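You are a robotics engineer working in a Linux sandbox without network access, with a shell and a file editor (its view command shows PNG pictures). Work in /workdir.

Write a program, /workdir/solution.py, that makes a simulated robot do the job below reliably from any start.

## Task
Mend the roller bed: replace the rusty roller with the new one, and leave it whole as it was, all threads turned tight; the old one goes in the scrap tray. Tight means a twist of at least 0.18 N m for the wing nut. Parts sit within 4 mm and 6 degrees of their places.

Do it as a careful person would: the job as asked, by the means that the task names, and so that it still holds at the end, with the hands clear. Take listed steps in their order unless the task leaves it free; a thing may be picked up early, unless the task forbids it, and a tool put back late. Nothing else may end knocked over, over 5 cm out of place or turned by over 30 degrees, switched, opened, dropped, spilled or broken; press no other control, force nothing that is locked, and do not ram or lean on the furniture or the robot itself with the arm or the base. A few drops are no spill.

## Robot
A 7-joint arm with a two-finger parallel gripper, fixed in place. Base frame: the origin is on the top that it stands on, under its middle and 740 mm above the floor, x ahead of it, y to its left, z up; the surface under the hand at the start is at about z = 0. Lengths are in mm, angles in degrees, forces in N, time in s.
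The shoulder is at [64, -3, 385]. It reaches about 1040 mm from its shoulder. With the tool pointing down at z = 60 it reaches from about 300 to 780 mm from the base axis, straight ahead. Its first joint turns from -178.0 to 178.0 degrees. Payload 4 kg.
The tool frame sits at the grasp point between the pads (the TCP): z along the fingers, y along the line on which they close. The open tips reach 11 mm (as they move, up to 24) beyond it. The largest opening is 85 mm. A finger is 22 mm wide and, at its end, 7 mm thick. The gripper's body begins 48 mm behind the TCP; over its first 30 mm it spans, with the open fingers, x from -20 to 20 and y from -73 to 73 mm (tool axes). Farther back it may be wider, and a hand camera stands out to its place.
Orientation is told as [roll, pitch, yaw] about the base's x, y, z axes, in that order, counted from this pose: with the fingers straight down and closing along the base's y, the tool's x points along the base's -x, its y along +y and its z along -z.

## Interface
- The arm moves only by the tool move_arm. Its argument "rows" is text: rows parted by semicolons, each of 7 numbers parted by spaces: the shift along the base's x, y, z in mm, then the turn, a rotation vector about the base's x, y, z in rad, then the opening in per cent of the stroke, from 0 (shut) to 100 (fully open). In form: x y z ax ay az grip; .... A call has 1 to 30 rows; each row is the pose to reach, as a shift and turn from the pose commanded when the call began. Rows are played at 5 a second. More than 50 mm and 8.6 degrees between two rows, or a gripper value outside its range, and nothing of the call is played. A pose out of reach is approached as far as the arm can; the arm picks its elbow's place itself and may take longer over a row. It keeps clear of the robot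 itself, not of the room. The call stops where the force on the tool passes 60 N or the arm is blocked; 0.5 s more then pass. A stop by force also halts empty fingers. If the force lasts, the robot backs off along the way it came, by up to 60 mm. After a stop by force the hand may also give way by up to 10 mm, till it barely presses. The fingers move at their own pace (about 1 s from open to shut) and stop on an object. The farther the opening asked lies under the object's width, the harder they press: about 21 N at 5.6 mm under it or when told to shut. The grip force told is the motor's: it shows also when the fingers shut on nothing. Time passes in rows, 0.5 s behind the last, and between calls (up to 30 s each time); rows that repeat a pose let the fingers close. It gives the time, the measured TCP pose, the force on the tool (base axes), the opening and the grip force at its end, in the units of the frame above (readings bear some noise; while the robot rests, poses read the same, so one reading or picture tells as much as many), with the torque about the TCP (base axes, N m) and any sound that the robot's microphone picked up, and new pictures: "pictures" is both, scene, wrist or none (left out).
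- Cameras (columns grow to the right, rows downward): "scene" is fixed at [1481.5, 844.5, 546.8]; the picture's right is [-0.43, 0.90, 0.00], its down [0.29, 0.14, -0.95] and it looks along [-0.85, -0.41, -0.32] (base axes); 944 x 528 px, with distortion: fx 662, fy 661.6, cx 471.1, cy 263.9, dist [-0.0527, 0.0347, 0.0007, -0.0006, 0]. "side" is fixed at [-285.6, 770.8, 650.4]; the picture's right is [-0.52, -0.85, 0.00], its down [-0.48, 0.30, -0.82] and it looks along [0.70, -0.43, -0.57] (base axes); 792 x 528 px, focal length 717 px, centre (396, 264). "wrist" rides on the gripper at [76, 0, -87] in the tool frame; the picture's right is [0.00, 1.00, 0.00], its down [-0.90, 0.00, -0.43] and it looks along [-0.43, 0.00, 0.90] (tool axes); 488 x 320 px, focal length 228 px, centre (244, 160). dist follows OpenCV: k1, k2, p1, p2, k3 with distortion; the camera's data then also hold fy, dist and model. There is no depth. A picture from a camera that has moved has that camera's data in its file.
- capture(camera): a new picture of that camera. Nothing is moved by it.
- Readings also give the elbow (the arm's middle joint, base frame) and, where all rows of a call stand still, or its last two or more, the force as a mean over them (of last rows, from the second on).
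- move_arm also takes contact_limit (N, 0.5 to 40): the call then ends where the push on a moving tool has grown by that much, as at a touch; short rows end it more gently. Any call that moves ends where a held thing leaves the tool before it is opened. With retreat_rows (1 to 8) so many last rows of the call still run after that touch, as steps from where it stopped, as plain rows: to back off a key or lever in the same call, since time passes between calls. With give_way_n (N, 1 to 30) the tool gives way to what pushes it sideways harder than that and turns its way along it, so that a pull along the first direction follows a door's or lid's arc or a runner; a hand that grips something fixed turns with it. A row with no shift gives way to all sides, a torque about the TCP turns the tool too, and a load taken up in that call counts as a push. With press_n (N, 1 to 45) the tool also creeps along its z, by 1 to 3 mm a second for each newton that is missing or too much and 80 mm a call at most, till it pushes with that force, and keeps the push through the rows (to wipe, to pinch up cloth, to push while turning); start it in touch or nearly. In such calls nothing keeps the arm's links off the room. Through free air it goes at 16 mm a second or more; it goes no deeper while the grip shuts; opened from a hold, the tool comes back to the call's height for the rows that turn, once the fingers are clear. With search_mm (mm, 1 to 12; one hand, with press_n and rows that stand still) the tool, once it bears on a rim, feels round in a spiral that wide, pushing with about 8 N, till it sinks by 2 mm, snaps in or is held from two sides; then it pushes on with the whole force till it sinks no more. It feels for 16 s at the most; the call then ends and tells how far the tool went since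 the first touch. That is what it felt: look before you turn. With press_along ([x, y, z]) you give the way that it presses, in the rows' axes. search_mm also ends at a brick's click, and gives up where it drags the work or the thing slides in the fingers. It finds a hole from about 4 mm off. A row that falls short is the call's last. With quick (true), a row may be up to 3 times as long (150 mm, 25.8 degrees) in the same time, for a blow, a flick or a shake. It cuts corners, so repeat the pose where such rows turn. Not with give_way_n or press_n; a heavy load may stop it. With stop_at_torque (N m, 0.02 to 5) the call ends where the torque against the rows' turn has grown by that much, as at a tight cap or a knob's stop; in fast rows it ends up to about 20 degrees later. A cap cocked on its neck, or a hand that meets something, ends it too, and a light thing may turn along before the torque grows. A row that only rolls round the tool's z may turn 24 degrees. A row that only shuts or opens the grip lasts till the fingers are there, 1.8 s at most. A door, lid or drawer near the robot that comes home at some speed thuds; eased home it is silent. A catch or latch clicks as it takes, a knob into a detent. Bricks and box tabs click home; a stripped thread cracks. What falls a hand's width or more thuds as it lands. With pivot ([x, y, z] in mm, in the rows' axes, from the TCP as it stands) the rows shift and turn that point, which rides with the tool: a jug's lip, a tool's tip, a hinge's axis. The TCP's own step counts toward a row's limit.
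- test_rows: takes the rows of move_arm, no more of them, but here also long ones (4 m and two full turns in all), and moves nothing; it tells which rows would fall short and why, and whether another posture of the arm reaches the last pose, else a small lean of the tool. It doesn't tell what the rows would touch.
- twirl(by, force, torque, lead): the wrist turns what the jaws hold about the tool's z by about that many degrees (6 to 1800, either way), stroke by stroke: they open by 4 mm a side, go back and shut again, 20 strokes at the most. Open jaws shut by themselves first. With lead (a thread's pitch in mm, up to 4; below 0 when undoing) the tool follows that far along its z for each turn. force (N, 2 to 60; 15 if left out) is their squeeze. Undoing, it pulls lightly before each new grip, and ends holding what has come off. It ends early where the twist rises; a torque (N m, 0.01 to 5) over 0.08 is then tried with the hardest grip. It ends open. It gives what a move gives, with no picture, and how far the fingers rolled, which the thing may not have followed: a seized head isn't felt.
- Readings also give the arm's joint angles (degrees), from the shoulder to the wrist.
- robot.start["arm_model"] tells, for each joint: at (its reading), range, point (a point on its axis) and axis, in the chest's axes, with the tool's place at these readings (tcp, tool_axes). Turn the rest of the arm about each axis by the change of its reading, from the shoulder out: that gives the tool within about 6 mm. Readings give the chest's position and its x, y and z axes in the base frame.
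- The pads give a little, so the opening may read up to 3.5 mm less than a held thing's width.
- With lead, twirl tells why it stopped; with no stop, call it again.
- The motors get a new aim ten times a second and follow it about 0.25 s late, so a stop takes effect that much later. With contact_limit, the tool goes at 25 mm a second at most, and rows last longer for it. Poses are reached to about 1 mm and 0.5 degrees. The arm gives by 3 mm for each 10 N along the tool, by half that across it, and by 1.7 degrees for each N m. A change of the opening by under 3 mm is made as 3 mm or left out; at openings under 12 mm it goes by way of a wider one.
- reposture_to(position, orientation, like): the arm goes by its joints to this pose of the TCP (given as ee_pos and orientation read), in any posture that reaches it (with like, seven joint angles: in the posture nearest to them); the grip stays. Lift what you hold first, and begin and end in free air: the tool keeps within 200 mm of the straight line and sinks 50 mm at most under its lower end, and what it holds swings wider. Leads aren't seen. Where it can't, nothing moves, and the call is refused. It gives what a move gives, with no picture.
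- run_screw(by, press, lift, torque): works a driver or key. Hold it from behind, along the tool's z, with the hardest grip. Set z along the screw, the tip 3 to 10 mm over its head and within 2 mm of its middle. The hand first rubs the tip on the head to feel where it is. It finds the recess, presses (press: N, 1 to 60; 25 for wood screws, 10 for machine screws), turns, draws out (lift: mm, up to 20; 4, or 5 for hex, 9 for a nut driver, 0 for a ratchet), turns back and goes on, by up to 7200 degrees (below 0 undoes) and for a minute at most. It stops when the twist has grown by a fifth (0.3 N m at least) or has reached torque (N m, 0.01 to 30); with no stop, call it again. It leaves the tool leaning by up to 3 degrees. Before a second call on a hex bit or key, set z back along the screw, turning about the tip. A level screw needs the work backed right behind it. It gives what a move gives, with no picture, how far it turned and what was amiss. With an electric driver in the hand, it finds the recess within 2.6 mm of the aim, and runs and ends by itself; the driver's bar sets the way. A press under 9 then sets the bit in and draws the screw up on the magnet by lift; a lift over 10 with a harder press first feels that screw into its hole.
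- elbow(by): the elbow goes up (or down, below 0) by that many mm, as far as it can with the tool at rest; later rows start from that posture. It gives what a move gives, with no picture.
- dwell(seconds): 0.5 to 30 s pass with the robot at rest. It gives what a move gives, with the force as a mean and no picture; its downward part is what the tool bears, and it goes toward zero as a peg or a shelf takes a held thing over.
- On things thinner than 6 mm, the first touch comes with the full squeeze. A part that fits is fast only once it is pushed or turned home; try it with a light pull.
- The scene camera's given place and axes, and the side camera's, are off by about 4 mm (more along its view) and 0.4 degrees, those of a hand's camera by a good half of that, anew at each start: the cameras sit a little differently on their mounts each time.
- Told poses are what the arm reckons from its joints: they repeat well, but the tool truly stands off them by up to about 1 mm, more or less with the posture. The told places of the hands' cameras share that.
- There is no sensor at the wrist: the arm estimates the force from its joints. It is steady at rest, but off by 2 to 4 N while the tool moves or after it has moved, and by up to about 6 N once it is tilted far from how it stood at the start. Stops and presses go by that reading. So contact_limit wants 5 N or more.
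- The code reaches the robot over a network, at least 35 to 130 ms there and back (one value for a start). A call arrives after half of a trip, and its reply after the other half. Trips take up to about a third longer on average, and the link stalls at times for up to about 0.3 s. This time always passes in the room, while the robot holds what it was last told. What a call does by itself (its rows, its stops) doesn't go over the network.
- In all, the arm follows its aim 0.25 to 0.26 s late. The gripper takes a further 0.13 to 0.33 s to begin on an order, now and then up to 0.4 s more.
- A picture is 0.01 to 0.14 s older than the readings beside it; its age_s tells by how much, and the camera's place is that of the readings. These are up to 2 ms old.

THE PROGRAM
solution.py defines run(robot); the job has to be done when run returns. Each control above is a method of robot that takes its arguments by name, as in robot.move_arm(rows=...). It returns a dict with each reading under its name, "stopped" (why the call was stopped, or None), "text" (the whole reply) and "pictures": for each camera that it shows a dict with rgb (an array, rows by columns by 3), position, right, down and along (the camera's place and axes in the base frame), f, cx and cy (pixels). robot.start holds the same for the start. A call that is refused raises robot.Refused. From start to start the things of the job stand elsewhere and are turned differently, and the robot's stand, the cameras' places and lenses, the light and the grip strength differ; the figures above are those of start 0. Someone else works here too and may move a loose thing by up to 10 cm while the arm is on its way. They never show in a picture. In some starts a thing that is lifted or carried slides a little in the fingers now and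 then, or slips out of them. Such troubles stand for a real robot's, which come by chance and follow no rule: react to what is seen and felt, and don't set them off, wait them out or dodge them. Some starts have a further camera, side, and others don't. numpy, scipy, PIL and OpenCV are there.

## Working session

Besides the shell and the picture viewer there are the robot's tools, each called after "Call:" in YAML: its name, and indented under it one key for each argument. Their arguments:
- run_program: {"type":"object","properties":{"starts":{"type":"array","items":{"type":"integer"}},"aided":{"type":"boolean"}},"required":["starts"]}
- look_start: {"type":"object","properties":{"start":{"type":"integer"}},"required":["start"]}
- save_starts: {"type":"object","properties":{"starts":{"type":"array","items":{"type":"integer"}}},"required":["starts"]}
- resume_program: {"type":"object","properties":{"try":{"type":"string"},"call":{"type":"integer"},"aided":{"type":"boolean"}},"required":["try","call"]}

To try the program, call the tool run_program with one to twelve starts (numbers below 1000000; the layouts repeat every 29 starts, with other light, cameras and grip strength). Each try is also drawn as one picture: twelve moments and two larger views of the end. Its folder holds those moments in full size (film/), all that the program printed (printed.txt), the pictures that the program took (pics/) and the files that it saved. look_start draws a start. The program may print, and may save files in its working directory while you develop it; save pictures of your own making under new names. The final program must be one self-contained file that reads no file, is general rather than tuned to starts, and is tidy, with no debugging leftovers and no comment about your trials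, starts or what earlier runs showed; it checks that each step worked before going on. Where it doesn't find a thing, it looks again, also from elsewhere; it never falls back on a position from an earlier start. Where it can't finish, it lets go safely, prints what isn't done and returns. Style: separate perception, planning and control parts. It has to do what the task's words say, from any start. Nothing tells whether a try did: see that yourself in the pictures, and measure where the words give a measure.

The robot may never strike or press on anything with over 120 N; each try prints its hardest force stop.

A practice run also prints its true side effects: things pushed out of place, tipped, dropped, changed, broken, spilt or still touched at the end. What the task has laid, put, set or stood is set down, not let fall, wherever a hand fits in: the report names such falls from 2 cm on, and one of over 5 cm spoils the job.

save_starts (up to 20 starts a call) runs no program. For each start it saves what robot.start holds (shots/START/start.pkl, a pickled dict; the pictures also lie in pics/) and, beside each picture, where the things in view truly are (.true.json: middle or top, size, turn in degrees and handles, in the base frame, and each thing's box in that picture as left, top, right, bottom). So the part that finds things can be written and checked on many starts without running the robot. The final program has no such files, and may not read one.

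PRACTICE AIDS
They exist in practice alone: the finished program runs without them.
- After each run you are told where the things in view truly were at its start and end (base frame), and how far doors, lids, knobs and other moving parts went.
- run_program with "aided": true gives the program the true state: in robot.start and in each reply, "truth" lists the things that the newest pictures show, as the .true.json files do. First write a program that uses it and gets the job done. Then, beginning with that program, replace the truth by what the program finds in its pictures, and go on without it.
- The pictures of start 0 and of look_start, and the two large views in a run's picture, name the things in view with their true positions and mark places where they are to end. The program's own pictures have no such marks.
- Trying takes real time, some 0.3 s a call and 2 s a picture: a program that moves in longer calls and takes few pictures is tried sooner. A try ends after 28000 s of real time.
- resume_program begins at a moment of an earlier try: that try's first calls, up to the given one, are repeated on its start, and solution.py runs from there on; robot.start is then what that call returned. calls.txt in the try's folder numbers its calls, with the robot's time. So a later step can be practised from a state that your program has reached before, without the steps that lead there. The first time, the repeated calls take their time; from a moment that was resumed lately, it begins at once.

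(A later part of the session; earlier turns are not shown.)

View /workdir/v/a.png

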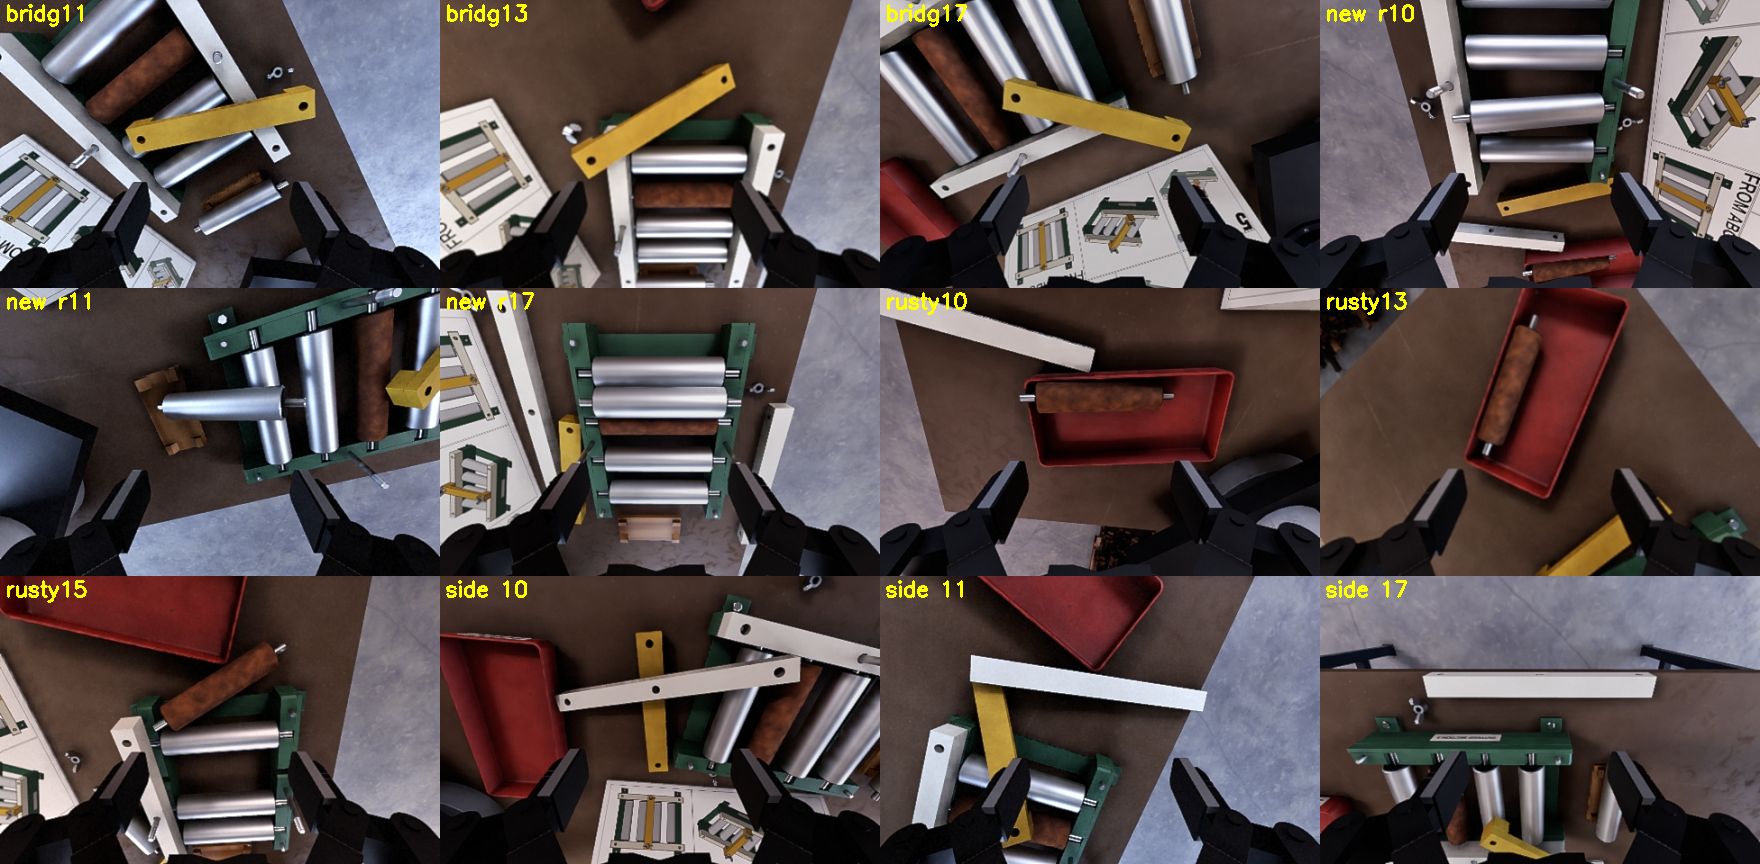

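```bash
cd /workdir && ls && wc -l src/*.py && cat src/00_head.py src/05_shapes.py
```

```text
base.py
build.sh
dev.py
dev_data.py
dev_drop.py
dev_survey.py
e1.py
ed.py
lib.py
mont.py
pics
runs
shots
solution.py
src
start0
t1.py
t10.py
t11.py
t12.py
t13.py
t14.py
t2.py
t3.py
t4.py
t5.py
t6.py
t7.py
t8.py
t9.py
util.py
v
  145 src/00_head.py
  195 src/05_shapes.py
  108 src/10_view.py
   99 src/11_fit.py
  153 src/12_find.py
  273 src/20_plan.py
   96 src/30_control.py
  203 src/40_hand.py
  118 src/45_nuts.py
  206 src/50_job.py
 1596 total
"""Mend the roller bed: swap the rusty roller for the new one and rebuild the bed.

Perception finds the things in the pictures, planning chooses grips, parking places
and paths, control moves the arm, and the job strings the steps together.
Lengths are in mm, angles in degrees, and everything is in the robot's base frame
unless it is said to be in a thing's own frame.
"""
import copy
import itertools
from dataclasses import dataclass

import cv2
import numpy as np
from scipy import ndimage
from scipy.spatial.transform import Rotation


class Trouble(Exception):
    """A step cannot be done."""


class Dropped(Trouble):
    """What the hand held has left it."""


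# ======================================================================================
# Geometry
# ======================================================================================

def turn(axis, degrees):
    """Rotation matrix about the axis 'x', 'y' or 'z'."""
    return Rotation.from_euler(axis, degrees, degrees=True).as_matrix()


def wrap(degrees, period=360.0):
    return (degrees + period / 2) % period - period / 2


def unit(vector):
    return vector / np.linalg.norm(vector, axis=-1, keepdims=True)


def grid(xs, ys, zs):
    """All combinations of the given coordinates, as rows."""
    return np.stack(np.meshgrid(xs, ys, zs, indexing="ij"), -1).reshape(-1, 3).astype(float)


def disc(centre, radius, step):
    """Grid points on the bench around a centre."""
    offsets = np.arange(-radius, radius + 1, step)
    points = grid(offsets, offsets, [0])
    return points[np.linalg.norm(points, axis=1) <= radius] + (centre[0], centre[1], 0)


def with_yaws(centres, yaws):
    """Level poses, as rows of x, y and yaw."""
    return np.column_stack([np.repeat(centres[:, :2], len(yaws), 0), np.tile(yaws, len(centres))])


def placed(poses, points):
    """Points of a thing's frame for each of many level poses."""
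    c, s = np.cos(np.radians(poses[:, 2:])), np.sin(np.radians(poses[:, 2:]))
    x, y, z = points.T
    return np.stack([poses[:, :1] + c * x - s * y, poses[:, 1:2] + s * x + c * y, z + 0 * c], -1)


class Pose:
    """A frame: its origin p and its axes, the columns of R."""

    def __init__(self, p=(0, 0, 0), R=None):
        self.p = np.array(p, float)
        self.R = np.eye(3) if R is None else np.array(R, float)

    @staticmethod
    def flat(x, y, yaw, z=0.0):
        return Pose((x, y, z), turn("z", yaw))

    @property
    def yaw(self):
        return float(np.degrees(np.arctan2(self.R[1, 0], self.R[0, 0])))

    def __call__(self, points):
        return np.asarray(points, float) @ self.R.T + self.p

    def __matmul__(self, other):
        return Pose(self(other.p), self.R @ other.R)

    def inverse(self):
        return Pose(-self.R.T @ self.p, self.R.T)

    def local(self, points):
        return (np.asarray(points, float) - self.p) @ self.R

    def shifted(self, shift):
        return Pose(self.p + shift, self.R)

    def raised(self, height):
        return self.shifted((0, 0, height))

    def at_height(self, z):
        return self.raised(z - self.p[2])

    def backed(self, distance):
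        """This frame moved back along its own z."""
        return self.shifted(-distance * self.R[:, 2])

    def turned(self, axis, degrees):
        """This frame turned about one of its own axes."""
        return Pose(self.p, self.R @ turn(axis, degrees))

    def nudged(self, change):
        """This frame moved in its own axes by three shifts and three turns."""
        return self @ Pose(change[:3], Rotation.from_rotvec(np.radians(change[3:])).as_matrix())

    def toward(self, other, share):
        spin = Rotation.from_matrix(self.R.T @ other.R).as_rotvec()
        return Pose(self.p + share * (other.p - self.p), self.R @ Rotation.from_rotvec(share * spin).as_matrix())

    def distance(self, other):
        return float(np.linalg.norm(other.p - self.p))

    def angle(self, other):
        return float(np.degrees(Rotation.from_matrix(other.R @ self.R.T).magnitude()))

    def near(self, other, distance, angle):
        return self.distance(other) < distance and self.angle(other) < angle


class Box:
    """A box between two corners of a frame."""

    def __init__(self, low, high, frame=Pose()):
        self.low, self.high, self.frame = np.minimum(low, high) * 1.0, np.maximum(low, high) * 1.0, frame

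    @staticmethod
    def standing(length, width, top, x=0.0, y=0.0, foot=0.0):
        return Box((x - length / 2, y - width / 2, foot), (x + length / 2, y + width / 2, top))

    def points(self, count=2):
        """A lattice through the box; by default its corners."""
        return self.frame(grid(*np.linspace(self.low, self.high, count).T))


def moved(boxes, pose):
    return [Box(box.low, box.high, pose @ box.frame) for box in boxes]


# ======================================================================================
# The shapes of the things. The bed's frame has x along the guides, its origin on the
# bench. A part's frame has x along it; its origin is under its middle, a roller's in it.
# ======================================================================================

RAIL_Y, RAIL_TOP, PIN_X, PIN_TOP = 95.0, 54.0, 132.5, 70.0
GUIDE_SIZE, BRIDGE_SIZE = (300.0, 24.0, 28.0), (216.0, 32.0, 30.0)
PIN_HOLE_RADIUS, STUD_HOLE_RADIUS = 4.5, 5.15
GUIDE_TOP = RAIL_TOP + GUIDE_SIZE[2]
BRIDGE_TOP = GUIDE_TOP + BRIDGE_SIZE[2]
STUD_TOP, THREAD_TOP, PITCH = 127.0, 119.7, 1.25
SLOTS_X, SLOT_Z = (-96.0, -32.0, 32.0, 96.0), 47.0
ROLLER_RADIUS, ROLLER_BODY, ROLLER_LENGTH = 19.0, 156.0, 200.0
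NUT_SIZE, HUB_TOP, HUB_RADIUS, BORE_RADIUS, WING_HALF = (40.0, 17.0, 22.0), 12.0, 6.8, 3.5, 1.9
REST_SIZE = (130.0, 70.0, 8.0)
TRAY_SIZE, TRAY_FLOOR = (260.0, 130.0, 40.0), 4.0
LEAFLET_WIDTH, LEAFLET_DEPTH, LEAFLET_SHEET, LEAFLET_LEAN = 420.0, 193.0, 300.0, 27.7

FRAME_BOXES = ([Box.standing(GUIDE_SIZE[0], GUIDE_SIZE[1], RAIL_TOP, y=y) for y in (-RAIL_Y, RAIL_Y)]
               + [Box.standing(34, 274, 12, x=x) for x in (-127, 127)]
               + [Box.standing(8, 8, STUD_TOP, y=y) for y in (-RAIL_Y, RAIL_Y)]
               + [Box.standing(8, 8, PIN_TOP, x, y) for x in (-PIN_X, PIN_X) for y in (-RAIL_Y, RAIL_Y)])
ROLLER_BOXES = [Box.standing(ROLLER_BODY + 4, 2 * ROLLER_RADIUS, ROLLER_RADIUS, foot=-ROLLER_RADIUS),
                Box.standing(ROLLER_LENGTH, 10, 5, foot=-5)]
REST_BOXES = [Box.standing(*REST_SIZE)] + [Box.standing(17, 62, 20, x=x) for x in (-56.5, 56.5)]
TRAY_BOXES = ([Box.standing(TRAY_SIZE[0], 5, TRAY_SIZE[2], y=side * (TRAY_SIZE[1] - 5) / 2) for side in (-1, 1)]
              + [Box.standing(5, TRAY_SIZE[1], TRAY_SIZE[2], x=end * (TRAY_SIZE[0] - 5) / 2) for end in (-1, 1)]
              + [Box.standing(*TRAY_SIZE[:2], TRAY_FLOOR)])
LEAFLET_BOXES = [Box((-LEAFLET_WIDTH / 2, 0, 0), (LEAFLET_WIDTH / 2, 6, LEAFLET_SHEET), Pose(R=turn("x", -LEAFLET_LEAN))),
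                 Box.standing(LEAFLET_WIDTH, LEAFLET_DEPTH - 100, 190, y=LEAFLET_DEPTH / 2 + 50)]
STAND_BOXES = [Box.standing(240, 436, 97, foot=55), Box.standing(230, 230, 55),
               Box.standing(70, 70, 900, y=150), Box.standing(110, 110, 420, x=60)]


def tip_reach(opening):
    """How far the finger tips stand beyond the TCP."""
    return float(np.interp(opening, (0, 24, 38, 50, 68, 85), (24, 24, 22.5, 20.5, 16.5, 11)))


def finger_boxes(opening):
    """The fingers and their links, in the tool's frame."""
    half, tip = opening / 2, tip_reach(opening)
    boxes = [Box((-20, -58 - half / 3, -95), (20, 58 + half / 3, tip - 75))]
    for side in (-1, 1):
        boxes += [Box((-11, side * half, tip - 14), (11, side * (half + 7.5), tip)),
                  Box((-11, side * half, tip - 38), (11, side * (half + 13), tip - 14)),
                  Box((-18, side * (half + 1), tip - 46), (18, side * (half + 22), tip - 38)),
                  Box((-18, side * (half + 1), tip - 75), (18, side * (half + 32), tip - 46))]
    return boxes


def hand_boxes(opening):
    """The fingers, the gripper's body with what is mounted on it, and the wrist."""
    return finger_boxes(opening) + [Box((-20, -30, -76), (20, 30, -48)),
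                                    Box((-62, -40, -150), (40, 40, -76)), Box((35, -16, -125), (100, 16, -80)),
                                    Box((0, -48, -170), (88, 48, -135)), Box((-55, -55, -365), (55, 55, -140))]


class Edges:
    """Points on the border of a patch that is bright in a tone, with the border's run and outward way."""

    def __init__(self, tone, points, runs, outs):
        self.tone, self.points = tone, np.asarray(points, float)
        self.runs = np.broadcast_to(runs, self.points.shape).astype(float)
        self.outs = np.broadcast_to(outs, self.points.shape).astype(float)

    def only(self, keep):
        return Edges(self.tone, self.points[keep], self.runs[keep], self.outs[keep])

    def moved(self, pose):
        return Edges(self.tone, pose(self.points), self.runs @ pose.R.T, self.outs @ pose.R.T)

    def facing_away(self, eye):
        """The part whose side face is hidden from the eye, so that the border is a clean one."""
        return self.only(np.sum(unit(eye - self.points) * self.outs, 1) < 0.03)


def rectangle(tone, length, width, z, corner=3.0):
    """The sides and the ends of a level rectangle."""
    sides = grid(np.linspace(-1, 1, int(length / 4)) * (length / 2 - corner), [-width / 2, width / 2], [z])
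    ends = grid([-length / 2, length / 2], np.linspace(-1, 1, int(width / 2.5)) * (width / 2 - corner), [z])
    return [Edges(tone, sides, (1, 0, 0), np.sign(sides) * (0, 1, 0)), Edges(tone, ends, (0, 1, 0), np.sign(ends) * (1, 0, 0))]


def circle(tone, centre, radius, hollow=False, count=16):
    angles = np.arange(count) * 2 * np.pi / count
    rays = np.column_stack([np.cos(angles), np.sin(angles), 0 * angles])
    return Edges(tone, centre + radius * rays, np.cross((0, 0, 1), rays), -rays if hollow else rays)


def bar_outline(tone, size, holes, eye):
    return ([edges.facing_away(eye) for edges in rectangle(tone, *size)]
            + [circle(tone, (x, 0, size[2]), radius, hollow=True) for x, radius in holes])


def guide_outline(eye):
    return bar_outline("white", GUIDE_SIZE, [(-PIN_X, PIN_HOLE_RADIUS), (0, STUD_HOLE_RADIUS), (PIN_X, PIN_HOLE_RADIUS)], eye)


def bridge_outline(eye):
    return bar_outline("yellow", BRIDGE_SIZE, [(-RAIL_Y, STUD_HOLE_RADIUS), (RAIL_Y, STUD_HOLE_RADIUS)], eye)


def bed_outline(eye):
    """The edges of the whole bed that its nuts and bridge leave free."""
    seat = Pose.flat(0, 0, 90, GUIDE_TOP)
    outline = [edges.moved(seat) for edges in bar_outline("yellow", BRIDGE_SIZE, (), seat.local(eye))]
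    for y in (-RAIL_Y, RAIL_Y):
        seat = Pose((0, y, RAIL_TOP))
        outline += [edges.only(np.abs(edges.points[:, 0]) > 35).moved(seat) for edges in guide_outline(seat.local(eye))]
    return outline


def roller_outline(tone, eye):
    """The two sides of a roller and the near halves of its end rims."""
    def rays(angles):
        return np.column_stack([0 * angles, np.sin(angles), np.cos(angles)])

    toward, graze = np.arctan2(eye[1], eye[2]), np.arccos(min(1.0, ROLLER_RADIUS / np.hypot(eye[1], eye[2])))
    along = grid(np.linspace(-1, 1, 24) * (ROLLER_BODY / 2 - 4), [0], [0])
    arc = rays(toward + np.linspace(-0.7, 0.7, 12) * graze)
    return ([Edges(tone, along + ROLLER_RADIUS * ray, (1, 0, 0), ray) for ray in rays(toward + np.array([-graze, graze]))]
            + [Edges(tone, ROLLER_RADIUS * arc + (end * ROLLER_BODY / 2, 0, 0), np.cross((1, 0, 0), arc), (end, 0, 0))
               for end in (-1, 1)])


def nut_outline(eye):
    """The ring on top of the hub and the tips of the wings."""
    ring = circle("steel", (0, 0, HUB_TOP), HUB_RADIUS, count=24)
    tips = grid([-16.5, -15.5, -14.5, -13.5, 13.5, 14.5, 15.5, 16.5], [-WING_HALF, WING_HALF], [NUT_SIZE[2] - 0.5])
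    return [ring.only(np.abs(ring.points[:, 1]) > 2.5), circle("steel", (0, 0, HUB_TOP), BORE_RADIUS, hollow=True),
            Edges("steel", tips, (1, 0, 0), np.sign(tips) * (0, 1, 0))]


def tray_outline(eye):
    return [edges.only(way * edges.outs.sum(1) > 0).facing_away(eye)
            for edges in rectangle("red", *TRAY_SIZE, corner=15) for way in (-1, 1)]


def rest_outline(eye):
    return rectangle("rust", *REST_SIZE)


def leaflet_outline(eye):
    """The foot and the lower sides of the sheet. Its frame lies at the middle of its foot, y to its back."""
    slope = turn("x", -LEAFLET_LEAN)[:, 2]
    foot = Edges("white", grid(np.linspace(-0.48, 0.48, 40) * LEAFLET_WIDTH, [0], [2]), (1, 0, 0), (0, -1, 0))
    return [foot] + [Edges("white", np.outer(np.linspace(10, 200, 20), slope) + (side * LEAFLET_WIDTH / 2, 0, 0),
                           slope, (side, 0, 0)) for side in (-1, 1)]


@dataclass(frozen=True, eq=False)
class Kind:
    """What things of one sort share."""
    name: str
    boxes: list
    outline: object
    grain: float                # the step of a search for it
    width: float = 0.0          # between the pads
    grip: tuple = (0, 0, 0)     # the TCP's usual place in its frame
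    round: bool = False

    @property
    def lying_z(self):
        """The height of its frame over what it lies on."""
        return ROLLER_RADIUS if self.round else 0.0


NUT = Kind("wing nut", [Box.standing(*NUT_SIZE)], nut_outline, 2.2, 16.7, (0, 0, 26))
GUIDE = Kind("side guide", [Box.standing(*GUIDE_SIZE)], guide_outline, 7, 24, (0, 0, 30))
BRIDGE = Kind("bridge", [Box.standing(*BRIDGE_SIZE)], bridge_outline, 9, 32, (16, 0, 32))
NEW_ROLLER = Kind("new roller", ROLLER_BOXES, lambda eye: roller_outline("steel", eye), 11, 38, (4, 0, 10), True)
RUSTY_ROLLER = Kind("rusty roller", ROLLER_BOXES, lambda eye: roller_outline("rust", eye), 11, 38, (4, 0, 10), True)
TRAY = Kind("scrap tray", TRAY_BOXES, tray_outline, 20)
REST = Kind("roller rest", REST_BOXES, rest_outline, 8)
LEAFLET = Kind("leaflet", LEAFLET_BOXES, leaflet_outline, 20)


@dataclass(eq=False)
class Thing:
    """One thing of the job: where it is, where it belongs on the bed and where it is to wait."""
    kind: Kind
    pose: Pose
    seat: Pose = None
    parking: Pose = None

    @property
    def boxes(self):
        return moved(self.kind.boxes, self.pose)

    @property
    def seated(self):
        return self.pose is self.seat
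```

```bash
cd /workdir && cat src/10_view.py src/11_fit.py
```

```text
# ======================================================================================
# Perception: pictures
# ======================================================================================

def ramp(value, low, high):
    return np.clip((value - low) / (high - low), 0.0, 1.0)


def band(value, low, high, soft):
    return ramp(value, low - soft, low) * ramp(value, high + soft, high)


def read(image, pixels):
    """Values of an image at pixels; those of its border outside it."""
    flat = pixels.reshape(-1, 2).astype(np.float32)
    padded = np.pad(flat, ((0, 1024 - len(flat) % 1024), (0, 0))).reshape(-1, 1024, 2)
    values = cv2.remap(image, padded, None, cv2.INTER_LINEAR, borderMode=cv2.BORDER_REPLICATE)
    return values.reshape((-1,) + image.shape[2:])[:len(flat)].reshape(pixels.shape[:-1] + image.shape[2:])


class View:
    """A picture with its camera. `mount` corrects the told place of the camera."""

    TONES = {"white": (0.1, 0.3, 0.6), "yellow": (0.5, 0.5, -1.0), "steel": (-0.6, 0.3, 1.0),
             "rust": (1.0, -0.6, -0.4), "red": (1.0, -0.7, -0.3)}

    def __init__(self, picture, mount=np.zeros(6)):
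        self.rgb = np.asarray(picture["rgb"], np.float32) / 255
        axes = np.column_stack([picture[k] for k in ("right", "down", "along")])
        self.told = Pose(picture["position"], Rotation.from_matrix(axes).as_matrix())
        self.set_mount(mount)
        self.focal = np.array([picture["f"], picture.get("fy", picture["f"])])
        self.centre = np.array([picture["cx"], picture["cy"]]) - 0.5
        self.dist = np.array(picture["dist"], float)[:5] if "dist" in picture else None
        self.clear = np.pad(np.ones(np.subtract(self.rgb.shape[:2], 2), np.float32), 1)
        self._tones, self._colours = {}, {}

    def set_mount(self, mount):
        self.mount, self.camera = mount, self.told.nudged(mount)

    def without(self, boxes):
        """This view less the parts that the boxes cover."""
        view = copy.copy(self)
        view.clear = self.clear.copy()
        for box in boxes:
            points = box.points(5)
            points = points[self.camera.local(points)[:, 2] > 10]
            if len(points):
                cv2.fillConvexPoly(view.clear, cv2.convexHull(np.round(self.project(points)).astype(np.int32)), 0)
        return view

    def project(self, points):
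        """Pixels of points; those behind the camera land far outside the picture."""
        q = self.camera.local(points)
        depth = np.where(q[..., 2] > 1, q[..., 2], np.nan)
        x, y = q[..., 0] / depth, q[..., 1] / depth
        if self.dist is not None:
            k1, k2, p1, p2, k3 = self.dist
            r2 = x * x + y * y
            gain = 1 + r2 * (k1 + r2 * (k2 + r2 * k3))
            x, y = (x * gain + 2 * p1 * x * y + p2 * (r2 + 2 * x * x),
                    y * gain + p1 * (r2 + 2 * y * y) + 2 * p2 * x * y)
        pixels = np.stack([x, y], -1) * self.focal + self.centre
        return np.clip(np.nan_to_num(pixels, nan=-1e4), -1e4, 1e4)

    def on_plane(self, pixels, z):
        """Where the rays of pixels meet a level plane."""
        xy = (np.asarray(pixels, float).reshape(-1, 2) - self.centre) / self.focal
        if self.dist is not None:
            xy = cv2.undistortPoints(xy[:, None], np.eye(3), self.dist)[:, 0]
        rays = np.column_stack([xy, np.ones(len(xy))]) @ self.camera.R.T
        return self.camera.p + rays * (z - self.camera.p[2]) / np.minimum(rays[:, 2:], -1e-3)

    def sample(self, image, points):
        return read(image, self.project(points))

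    def sees(self, points):
        return self.sample(self.clear, points) > 0.99

    def tone(self, name):
        """A grey picture in which things of one kind stand out bright."""
        if name not in self._tones:
            self._tones[name] = self.rgb @ np.float32(self.TONES[name])
        return self._tones[name]

    def colour(self, name):
        """How well each pixel has a named colour, from 0 to 1."""
        if not self._colours:
            hue, sat, val = cv2.split(cv2.cvtColor(cv2.GaussianBlur(self.rgb, (0, 0), 0.7), cv2.COLOR_RGB2HSV))
            hue = wrap(hue)
            self._colours.update(yellow=band(hue, 36, 58, 6) * ramp(sat, 0.3, 0.45) * ramp(val, 0.2, 0.35),
                                 rust=band(hue, 8, 28, 5) * ramp(sat, 0.45, 0.58) * ramp(val, 0.1, 0.18),
                                 white=ramp(sat, 0.25, 0.15) * ramp(val, 0.45, 0.65))
        return (self._colours[name] * self.clear).astype(np.float32)


def colour_share(views, name, points):
    """For sets of points (last but one axis), the mean of a colour in the view that shows most of it."""
    return np.max([view.sample(view.colour(name), points).mean(-1) for view in views], 0)


def blobs(mask, least):
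    """Pixel lists (column, row) of the connected patches of a mask, largest first."""
    count, labels, stats, _ = cv2.connectedComponentsWithStats(mask.astype(np.uint8))
    order = sorted(range(1, count), key=lambda i: -stats[i, cv2.CC_STAT_AREA])
    return [np.argwhere(labels == i)[:, ::-1] for i in order if stats[i, cv2.CC_STAT_AREA] >= least]


# ======================================================================================
# Perception: finding a shape and fitting its edges
# ======================================================================================

def climb(score, start, steps, rounds):
    """Improve a level pose (x, y, yaw) by ever finer searches around it."""
    best, steps = np.array(start, float), np.array(steps, float)
    around = grid(*[np.arange(-2, 3)] * 3)
    for _ in range(rounds):
        poses = best + around * steps
        values = score(poses) - 1e-6 * np.abs(around).sum(1)
        best, steps = poses[np.argmax(values)], steps / 2
    return best, float(values.max())


def spot(views, kind, centres, z, count=4):
    """The level poses near the given centres at which a thing's outline best fits the pictures."""
    groups = kind.outline(np.array([0.0, 0.0, 1e5]))
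    points = np.concatenate([edges.points for edges in groups]) + (0, 0, z)
    outs = np.concatenate([edges.outs for edges in groups])
    images = [np.where(view.clear > 0, view.tone(groups[0].tone), np.float32(np.nan)) for view in views]

    def score(poses, step, most):
        some = np.unique(np.linspace(0, len(points) - 1, most).astype(int))
        inner, outer = (placed(poses, points[some] + way * step * outs[some]) for way in (-1, 1))
        falls = [view.sample(image, inner) - view.sample(image, outer) for view, image in zip(views, images)]
        return sum(np.nan_to_num(ramp(fall, 0.02, 0.15) - 0.35).mean(1) for fall in falls)

    grain = kind.grain
    steps = np.array([grain, grain, np.degrees(grain / np.linalg.norm(points[:, :2], axis=1).max())])
    poses = with_yaws(centres, np.arange(0, 360 if kind is LEAFLET else 180, 1.5 * steps[2]))
    scores = np.concatenate([score(poses[i:i + 4000], grain, 32) for i in range(0, len(poses), 4000)])
    found = []
    while len(found) < count and scores.max() > 0:
        start = poses[np.argmax(scores)]
        scores[np.linalg.norm(poses[:, :2] - start[:2], axis=1) < 3 * grain] = 0
        start, _ = climb(lambda p: score(p, 0.6 * grain, 120), start, steps / 2, 2)
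        found.append(climb(lambda p: score(p, 0.3 * grain, 120), start, steps / 4, 2))
    return [Pose.flat(*pose, z) for pose, _ in sorted(found, key=lambda f: -f[1])]


def match_edges(view, pose, edges, span):
    """For the edge points in sight: the points, where the picture's edge lies, its normal and its strength."""
    seen = edges.moved(pose)
    pixels = view.project(seen.points)
    run = view.project(seen.points + 0.5 * seen.runs) - pixels
    run /= np.linalg.norm(run, axis=1, keepdims=True) + 1e-9
    normal = run[:, ::-1] * (1, -1)
    normal *= np.sign(np.sum(normal * (view.project(seen.points + 0.5 * seen.outs) - pixels), 1))[:, None]
    keep = np.min([read(view.clear, pixels + k * normal) for k in (-2, 2)], 0) > 0.99
    pixels, run, normal = pixels[keep], run[keep], normal[keep]
    steps = np.arange(-span - 1, span + 1.1, 0.5)
    lines = pixels[:, None] + steps[:, None] * normal[:, None]
    profile = np.mean([read(view.tone(edges.tone), lines + k * run[:, None]) for k in (-0.7, 0, 0.7)], 0)
    fall, steps = profile[:, :-2] - profile[:, 2:], steps[1:-1]
    peak = 1 + np.argmax((fall * np.exp(-0.5 * (steps / span) ** 2))[:, 1:-1], 1)
    before, top, after = (fall[np.arange(len(peak)), peak + k] for k in (-1, 0, 1))
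    offset = steps[peak] + np.clip(0.25 * (after - before) / np.maximum(2 * top - before - after, 1e-6), -0.5, 0.5)
    return edges.points[keep], pixels + offset[:, None] * normal, normal, ramp(top, 0.015, 0.08)


def fit_edges(views, outline, pose, slack, spans=(8, 4, 2), mount_slack=None):
    """Refine a pose, and on request the camera mount that the views share, by the thing's edges.

    `outline(eye)` gives the thing's Edges; the slacks are the expected errors along and about each axis.
    Returns the pose and how well the pictures bear it out, from 0 to 1.
    """
    scale = np.r_[slack, np.zeros(6) if mount_slack is None else mount_slack]
    free, state, mount = np.flatnonzero(scale), np.zeros(12), views[0].mount

    def apply(values):
        for view in views if mount_slack is not None else ():
            view.set_mount(mount + values[6:])
        return pose.nudged(values[:6])

    def misses(values):
        at = apply(values)
        return np.concatenate([np.sum((view.project(at(points)) - found) * normal, 1)
                               for view, (points, found, normal, _) in matches])

    for span in spans:
        at = apply(state)
        matches = [(view, match_edges(view, at, edges, span))
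                   for view in views for edges in outline(at.local(view.camera.p)) if len(edges.points)]
        matches = [(view, match) for view, match in matches if len(match[0]) >= 5]
        if len(matches) < 2:
            return at, 0.0
        strength = np.concatenate([match[3] for _, match in matches])
        for tolerance in (span / 2, span / 4, span / 4):
            miss = misses(state)
            slopes = np.column_stack([(misses(state + 0.01 * np.eye(12)[i]) - miss) / 0.01 for i in free])
            weighted = slopes.T * strength / (1 + (miss / tolerance) ** 2) ** 2
            prior = scale[free] ** -2.0
            state[free] -= np.linalg.solve(weighted @ slopes + np.diag(prior), weighted @ miss + prior * state[free])
    borne_out = (np.abs(misses(state)) < 1.3) & (strength > 0.25)
    groups = np.split(borne_out, np.cumsum([len(match[0]) for _, match in matches])[:-1])
    return apply(state), float(np.mean([group.mean() for group in groups]))
```

```bash
cd /workdir && cat src/12_find.py
```

```text
# ======================================================================================
# Perception: the things of the job
# ======================================================================================

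SURE = 0.68
MOUNT_SLACK = (2.5, 2.5, 2.5, 0.3, 0.3, 0.3)


def spot_bed(views):
    """Rough poses that the whole bed may have, the likeliest first, from its bridge and guides."""
    bridge = grid([-9, 9], np.linspace(-80, 80, 9), [BRIDGE_TOP - 4])
    beside = grid([-45, 45], np.linspace(-60, 60, 4), [BRIDGE_TOP + 12])
    along = np.r_[np.linspace(-142, -40, 5), np.linspace(40, 142, 5)]
    guides = grid(along, [-RAIL_Y, RAIL_Y], [GUIDE_TOP - 3])
    outside = np.r_[grid(along, [-RAIL_Y - 30, RAIL_Y + 30], [GUIDE_TOP]),
                    grid([-170, 170], [-RAIL_Y, RAIL_Y], [GUIDE_TOP])]

    def score(view, poses):
        def share(name, points):
            return colour_share([view], name, placed(poses, points))
        return (share("yellow", bridge) + share("white", guides)
                - 0.3 * share("yellow", beside) - 0.5 * share("white", outside)) / 2

    found = []
    for view in views:
        for blob in blobs(view.colour("yellow") > 0.5, 60)[:4]:
            centre = view.on_plane(blob, BRIDGE_TOP - 5).mean(0)
            if 200 < np.hypot(*centre[:2]) < 1000:
                poses = with_yaws(disc(centre, 60, 12), np.arange(0, 180, 5))
                start = poses[np.argmax(score(view, poses))]
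                found.append(climb(lambda p: score(view, p), start, (6, 6, 2.5), 4))
    found.sort(key=lambda f: -f[1])
    return [Pose.flat(*pose) for pose, quality in found if quality > 0.45]


def find_bed(view):
    """The bed's pose in one view from above, or None."""
    for rough in spot_bed([view]):
        pose, quality = fit_edges([view], bed_outline, rough, (10, 10, 3, 0, 0, 5), spans=(8, 6, 4, 2))
        if quality > 0.5:
            return pose.at_height(0)
    return None


def calibrate(views, bed):
    """The bed's exact pose and the hand camera's mount, from views of the bed from several sides."""
    bed, quality = fit_edges(views, bed_outline, bed, (5, 5, 1, 0, 0, 2), mount_slack=MOUNT_SLACK)
    if quality < 0.55:
        raise Trouble("the bed does not look as it should")
    return bed, views[0].mount


def find_rusty_slot(views, bed):
    """Where along the bed the rusty roller lies."""
    tops = np.array([grid(x + np.array([-8, 0, 8]), np.linspace(-60, 60, 9), [SLOT_Z + 17]) for x in SLOTS_X])
    rust = colour_share(views, "rust", bed(tops))
    if rust.max() < 0.3:
        raise Trouble("no roller of the bed looks rusty")
    return SLOTS_X[int(np.argmax(rust))]


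def find_wings(view, seat):
    """The way in which the wings of a nut on its stud point."""
    yaws = np.arange(0.0, 180.0, 3.0)
    poses = with_yaws(seat.p[None], yaws)
    wings, beside = (placed(poses, grid([-17, -15, -13, 13, 15, 17], across, [seat.p[2] + NUT_SIZE[2] - 1]))
                     for across in ([-0.7, 0.7], [-5, 5]))
    image = -view.tone("yellow")
    contrast = np.abs(view.sample(image, wings).reshape(len(yaws), 6, 2).mean(2)
                      - view.sample(image, beside).reshape(len(yaws), 6, 2).mean(2)).mean(1)
    return float(yaws[np.argmax(contrast)])


def lying_slack(kind):
    """How far off a thing that lies somewhere may be from a first guess."""
    return (8, 8, 6, 0, 2, 5) if kind.round else (8, 8, 0.5, 0, 0, 8)


def search(views, kind, centre, radius, support=0.0, sure=SURE):
    """The pose of a thing that lies within a radius of a point, or None."""
    guesses = spot(views[:3], kind, disc(centre, radius, 1.25 * kind.grain), support + kind.lying_z)
    fits = [fit_edges(views, kind.outline, guess, lying_slack(kind), spans=(6, 4, 2)) for guess in guesses]
    pose, quality = max(fits, key=lambda fit: fit[1], default=(None, 0))
    return pose if quality > sure else None


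def recheck(views, kind, pose):
    """The exact pose of a thing that should lie about here, or None if it does not."""
    pose, quality = fit_edges(views, kind.outline, pose, lying_slack(kind))
    return pose if quality > SURE else None


def find_in_hand(view, tool, kind, hold):
    """The pose of a held thing in the tool's frame, where it may have slid from `hold`; None if unclear.

    A nut is too small to show its height or tilt, so only its place and turn are fitted.
    """
    if kind is NUT:
        slack, starts = (3, 0.5, 0, 0, 0, 10), [hold.turned("z", yaw) for yaw in (0, -22, 22)]
    else:
        slack = (5, 0.5, 3, 0, 4, 0.7)
        starts = [Pose((along, 0, down), turn("y", tilt)) @ hold
                  for along, down, tilt in itertools.product((0, -5, 5, -10, 10), (0, 6), (0, -8, 8))]
    best, most = None, SURE
    for start in starts:
        pose, quality = fit_edges([view], kind.outline, tool @ start, slack)
        if quality > most:
            best, most = tool.inverse() @ pose, quality
        if most > 0.85:
            break
    return best


class Bench:
    """A map of the bench top around the bed: how far it reaches and where it was seen bare."""

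    CELL, REACH = 4.0, 520.0

    def __init__(self, views, bed):
        self.corner = bed.p[:2] - self.REACH
        offsets = np.arange(0, 2 * self.REACH, self.CELL)
        points = grid(self.corner[0] + offsets, self.corner[1] + offsets, [0]).reshape(len(offsets), -1, 3)
        points = points.transpose(1, 0, 2)
        bare = np.zeros(points.shape[:2], bool)
        guides = bed(grid([-110, -80, -50, 50, 80, 110], [-RAIL_Y, RAIL_Y], [GUIDE_TOP]))
        for view in views:
            if view.sees(guides).sum() >= 3:
                white = np.median(view.sample(view.rgb, guides[view.sees(guides)]), 0)
                red, green, blue = np.moveaxis(view.sample(cv2.blur(view.rgb, (3, 3)), points) / white + 0.01, -1, 0)
                warmth = np.log(red / blue)
                bare |= view.sees(points) & (warmth > 0.14) & (warmth < 0.65) & (red > green) & (red > 0.08) & (red < 0.7)
        self.bare = ndimage.binary_closing(ndimage.binary_opening(bare, iterations=2), iterations=2)
        patches = blobs(self.bare, 300)
        if not patches:
            raise Trouble("no free bench is in sight")
        self.top = np.zeros(bare.shape, np.uint8)
        cv2.fillConvexPoly(self.top, cv2.convexHull(np.concatenate(patches).astype(np.int32)), 1)

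    def cells(self, points):
        return (points[..., :2] - self.corner) / self.CELL

    def distance_map(self, inside):
        """For each cell, how far it lies within a region."""
        return (ndimage.distance_transform_edt(np.pad(inside, 1))[1:-1, 1:-1] * self.CELL - self.CELL / 2).astype(np.float32)

    def room_map(self, boxes):
        """For each cell, how far it lies from the boxes, seen from above."""
        free = np.ones(self.top.shape, np.uint8)
        for box in boxes:
            cv2.fillConvexPoly(free, cv2.convexHull(np.round(self.cells(box.points())).astype(np.int32)), 0)
        return self.distance_map(free)
```

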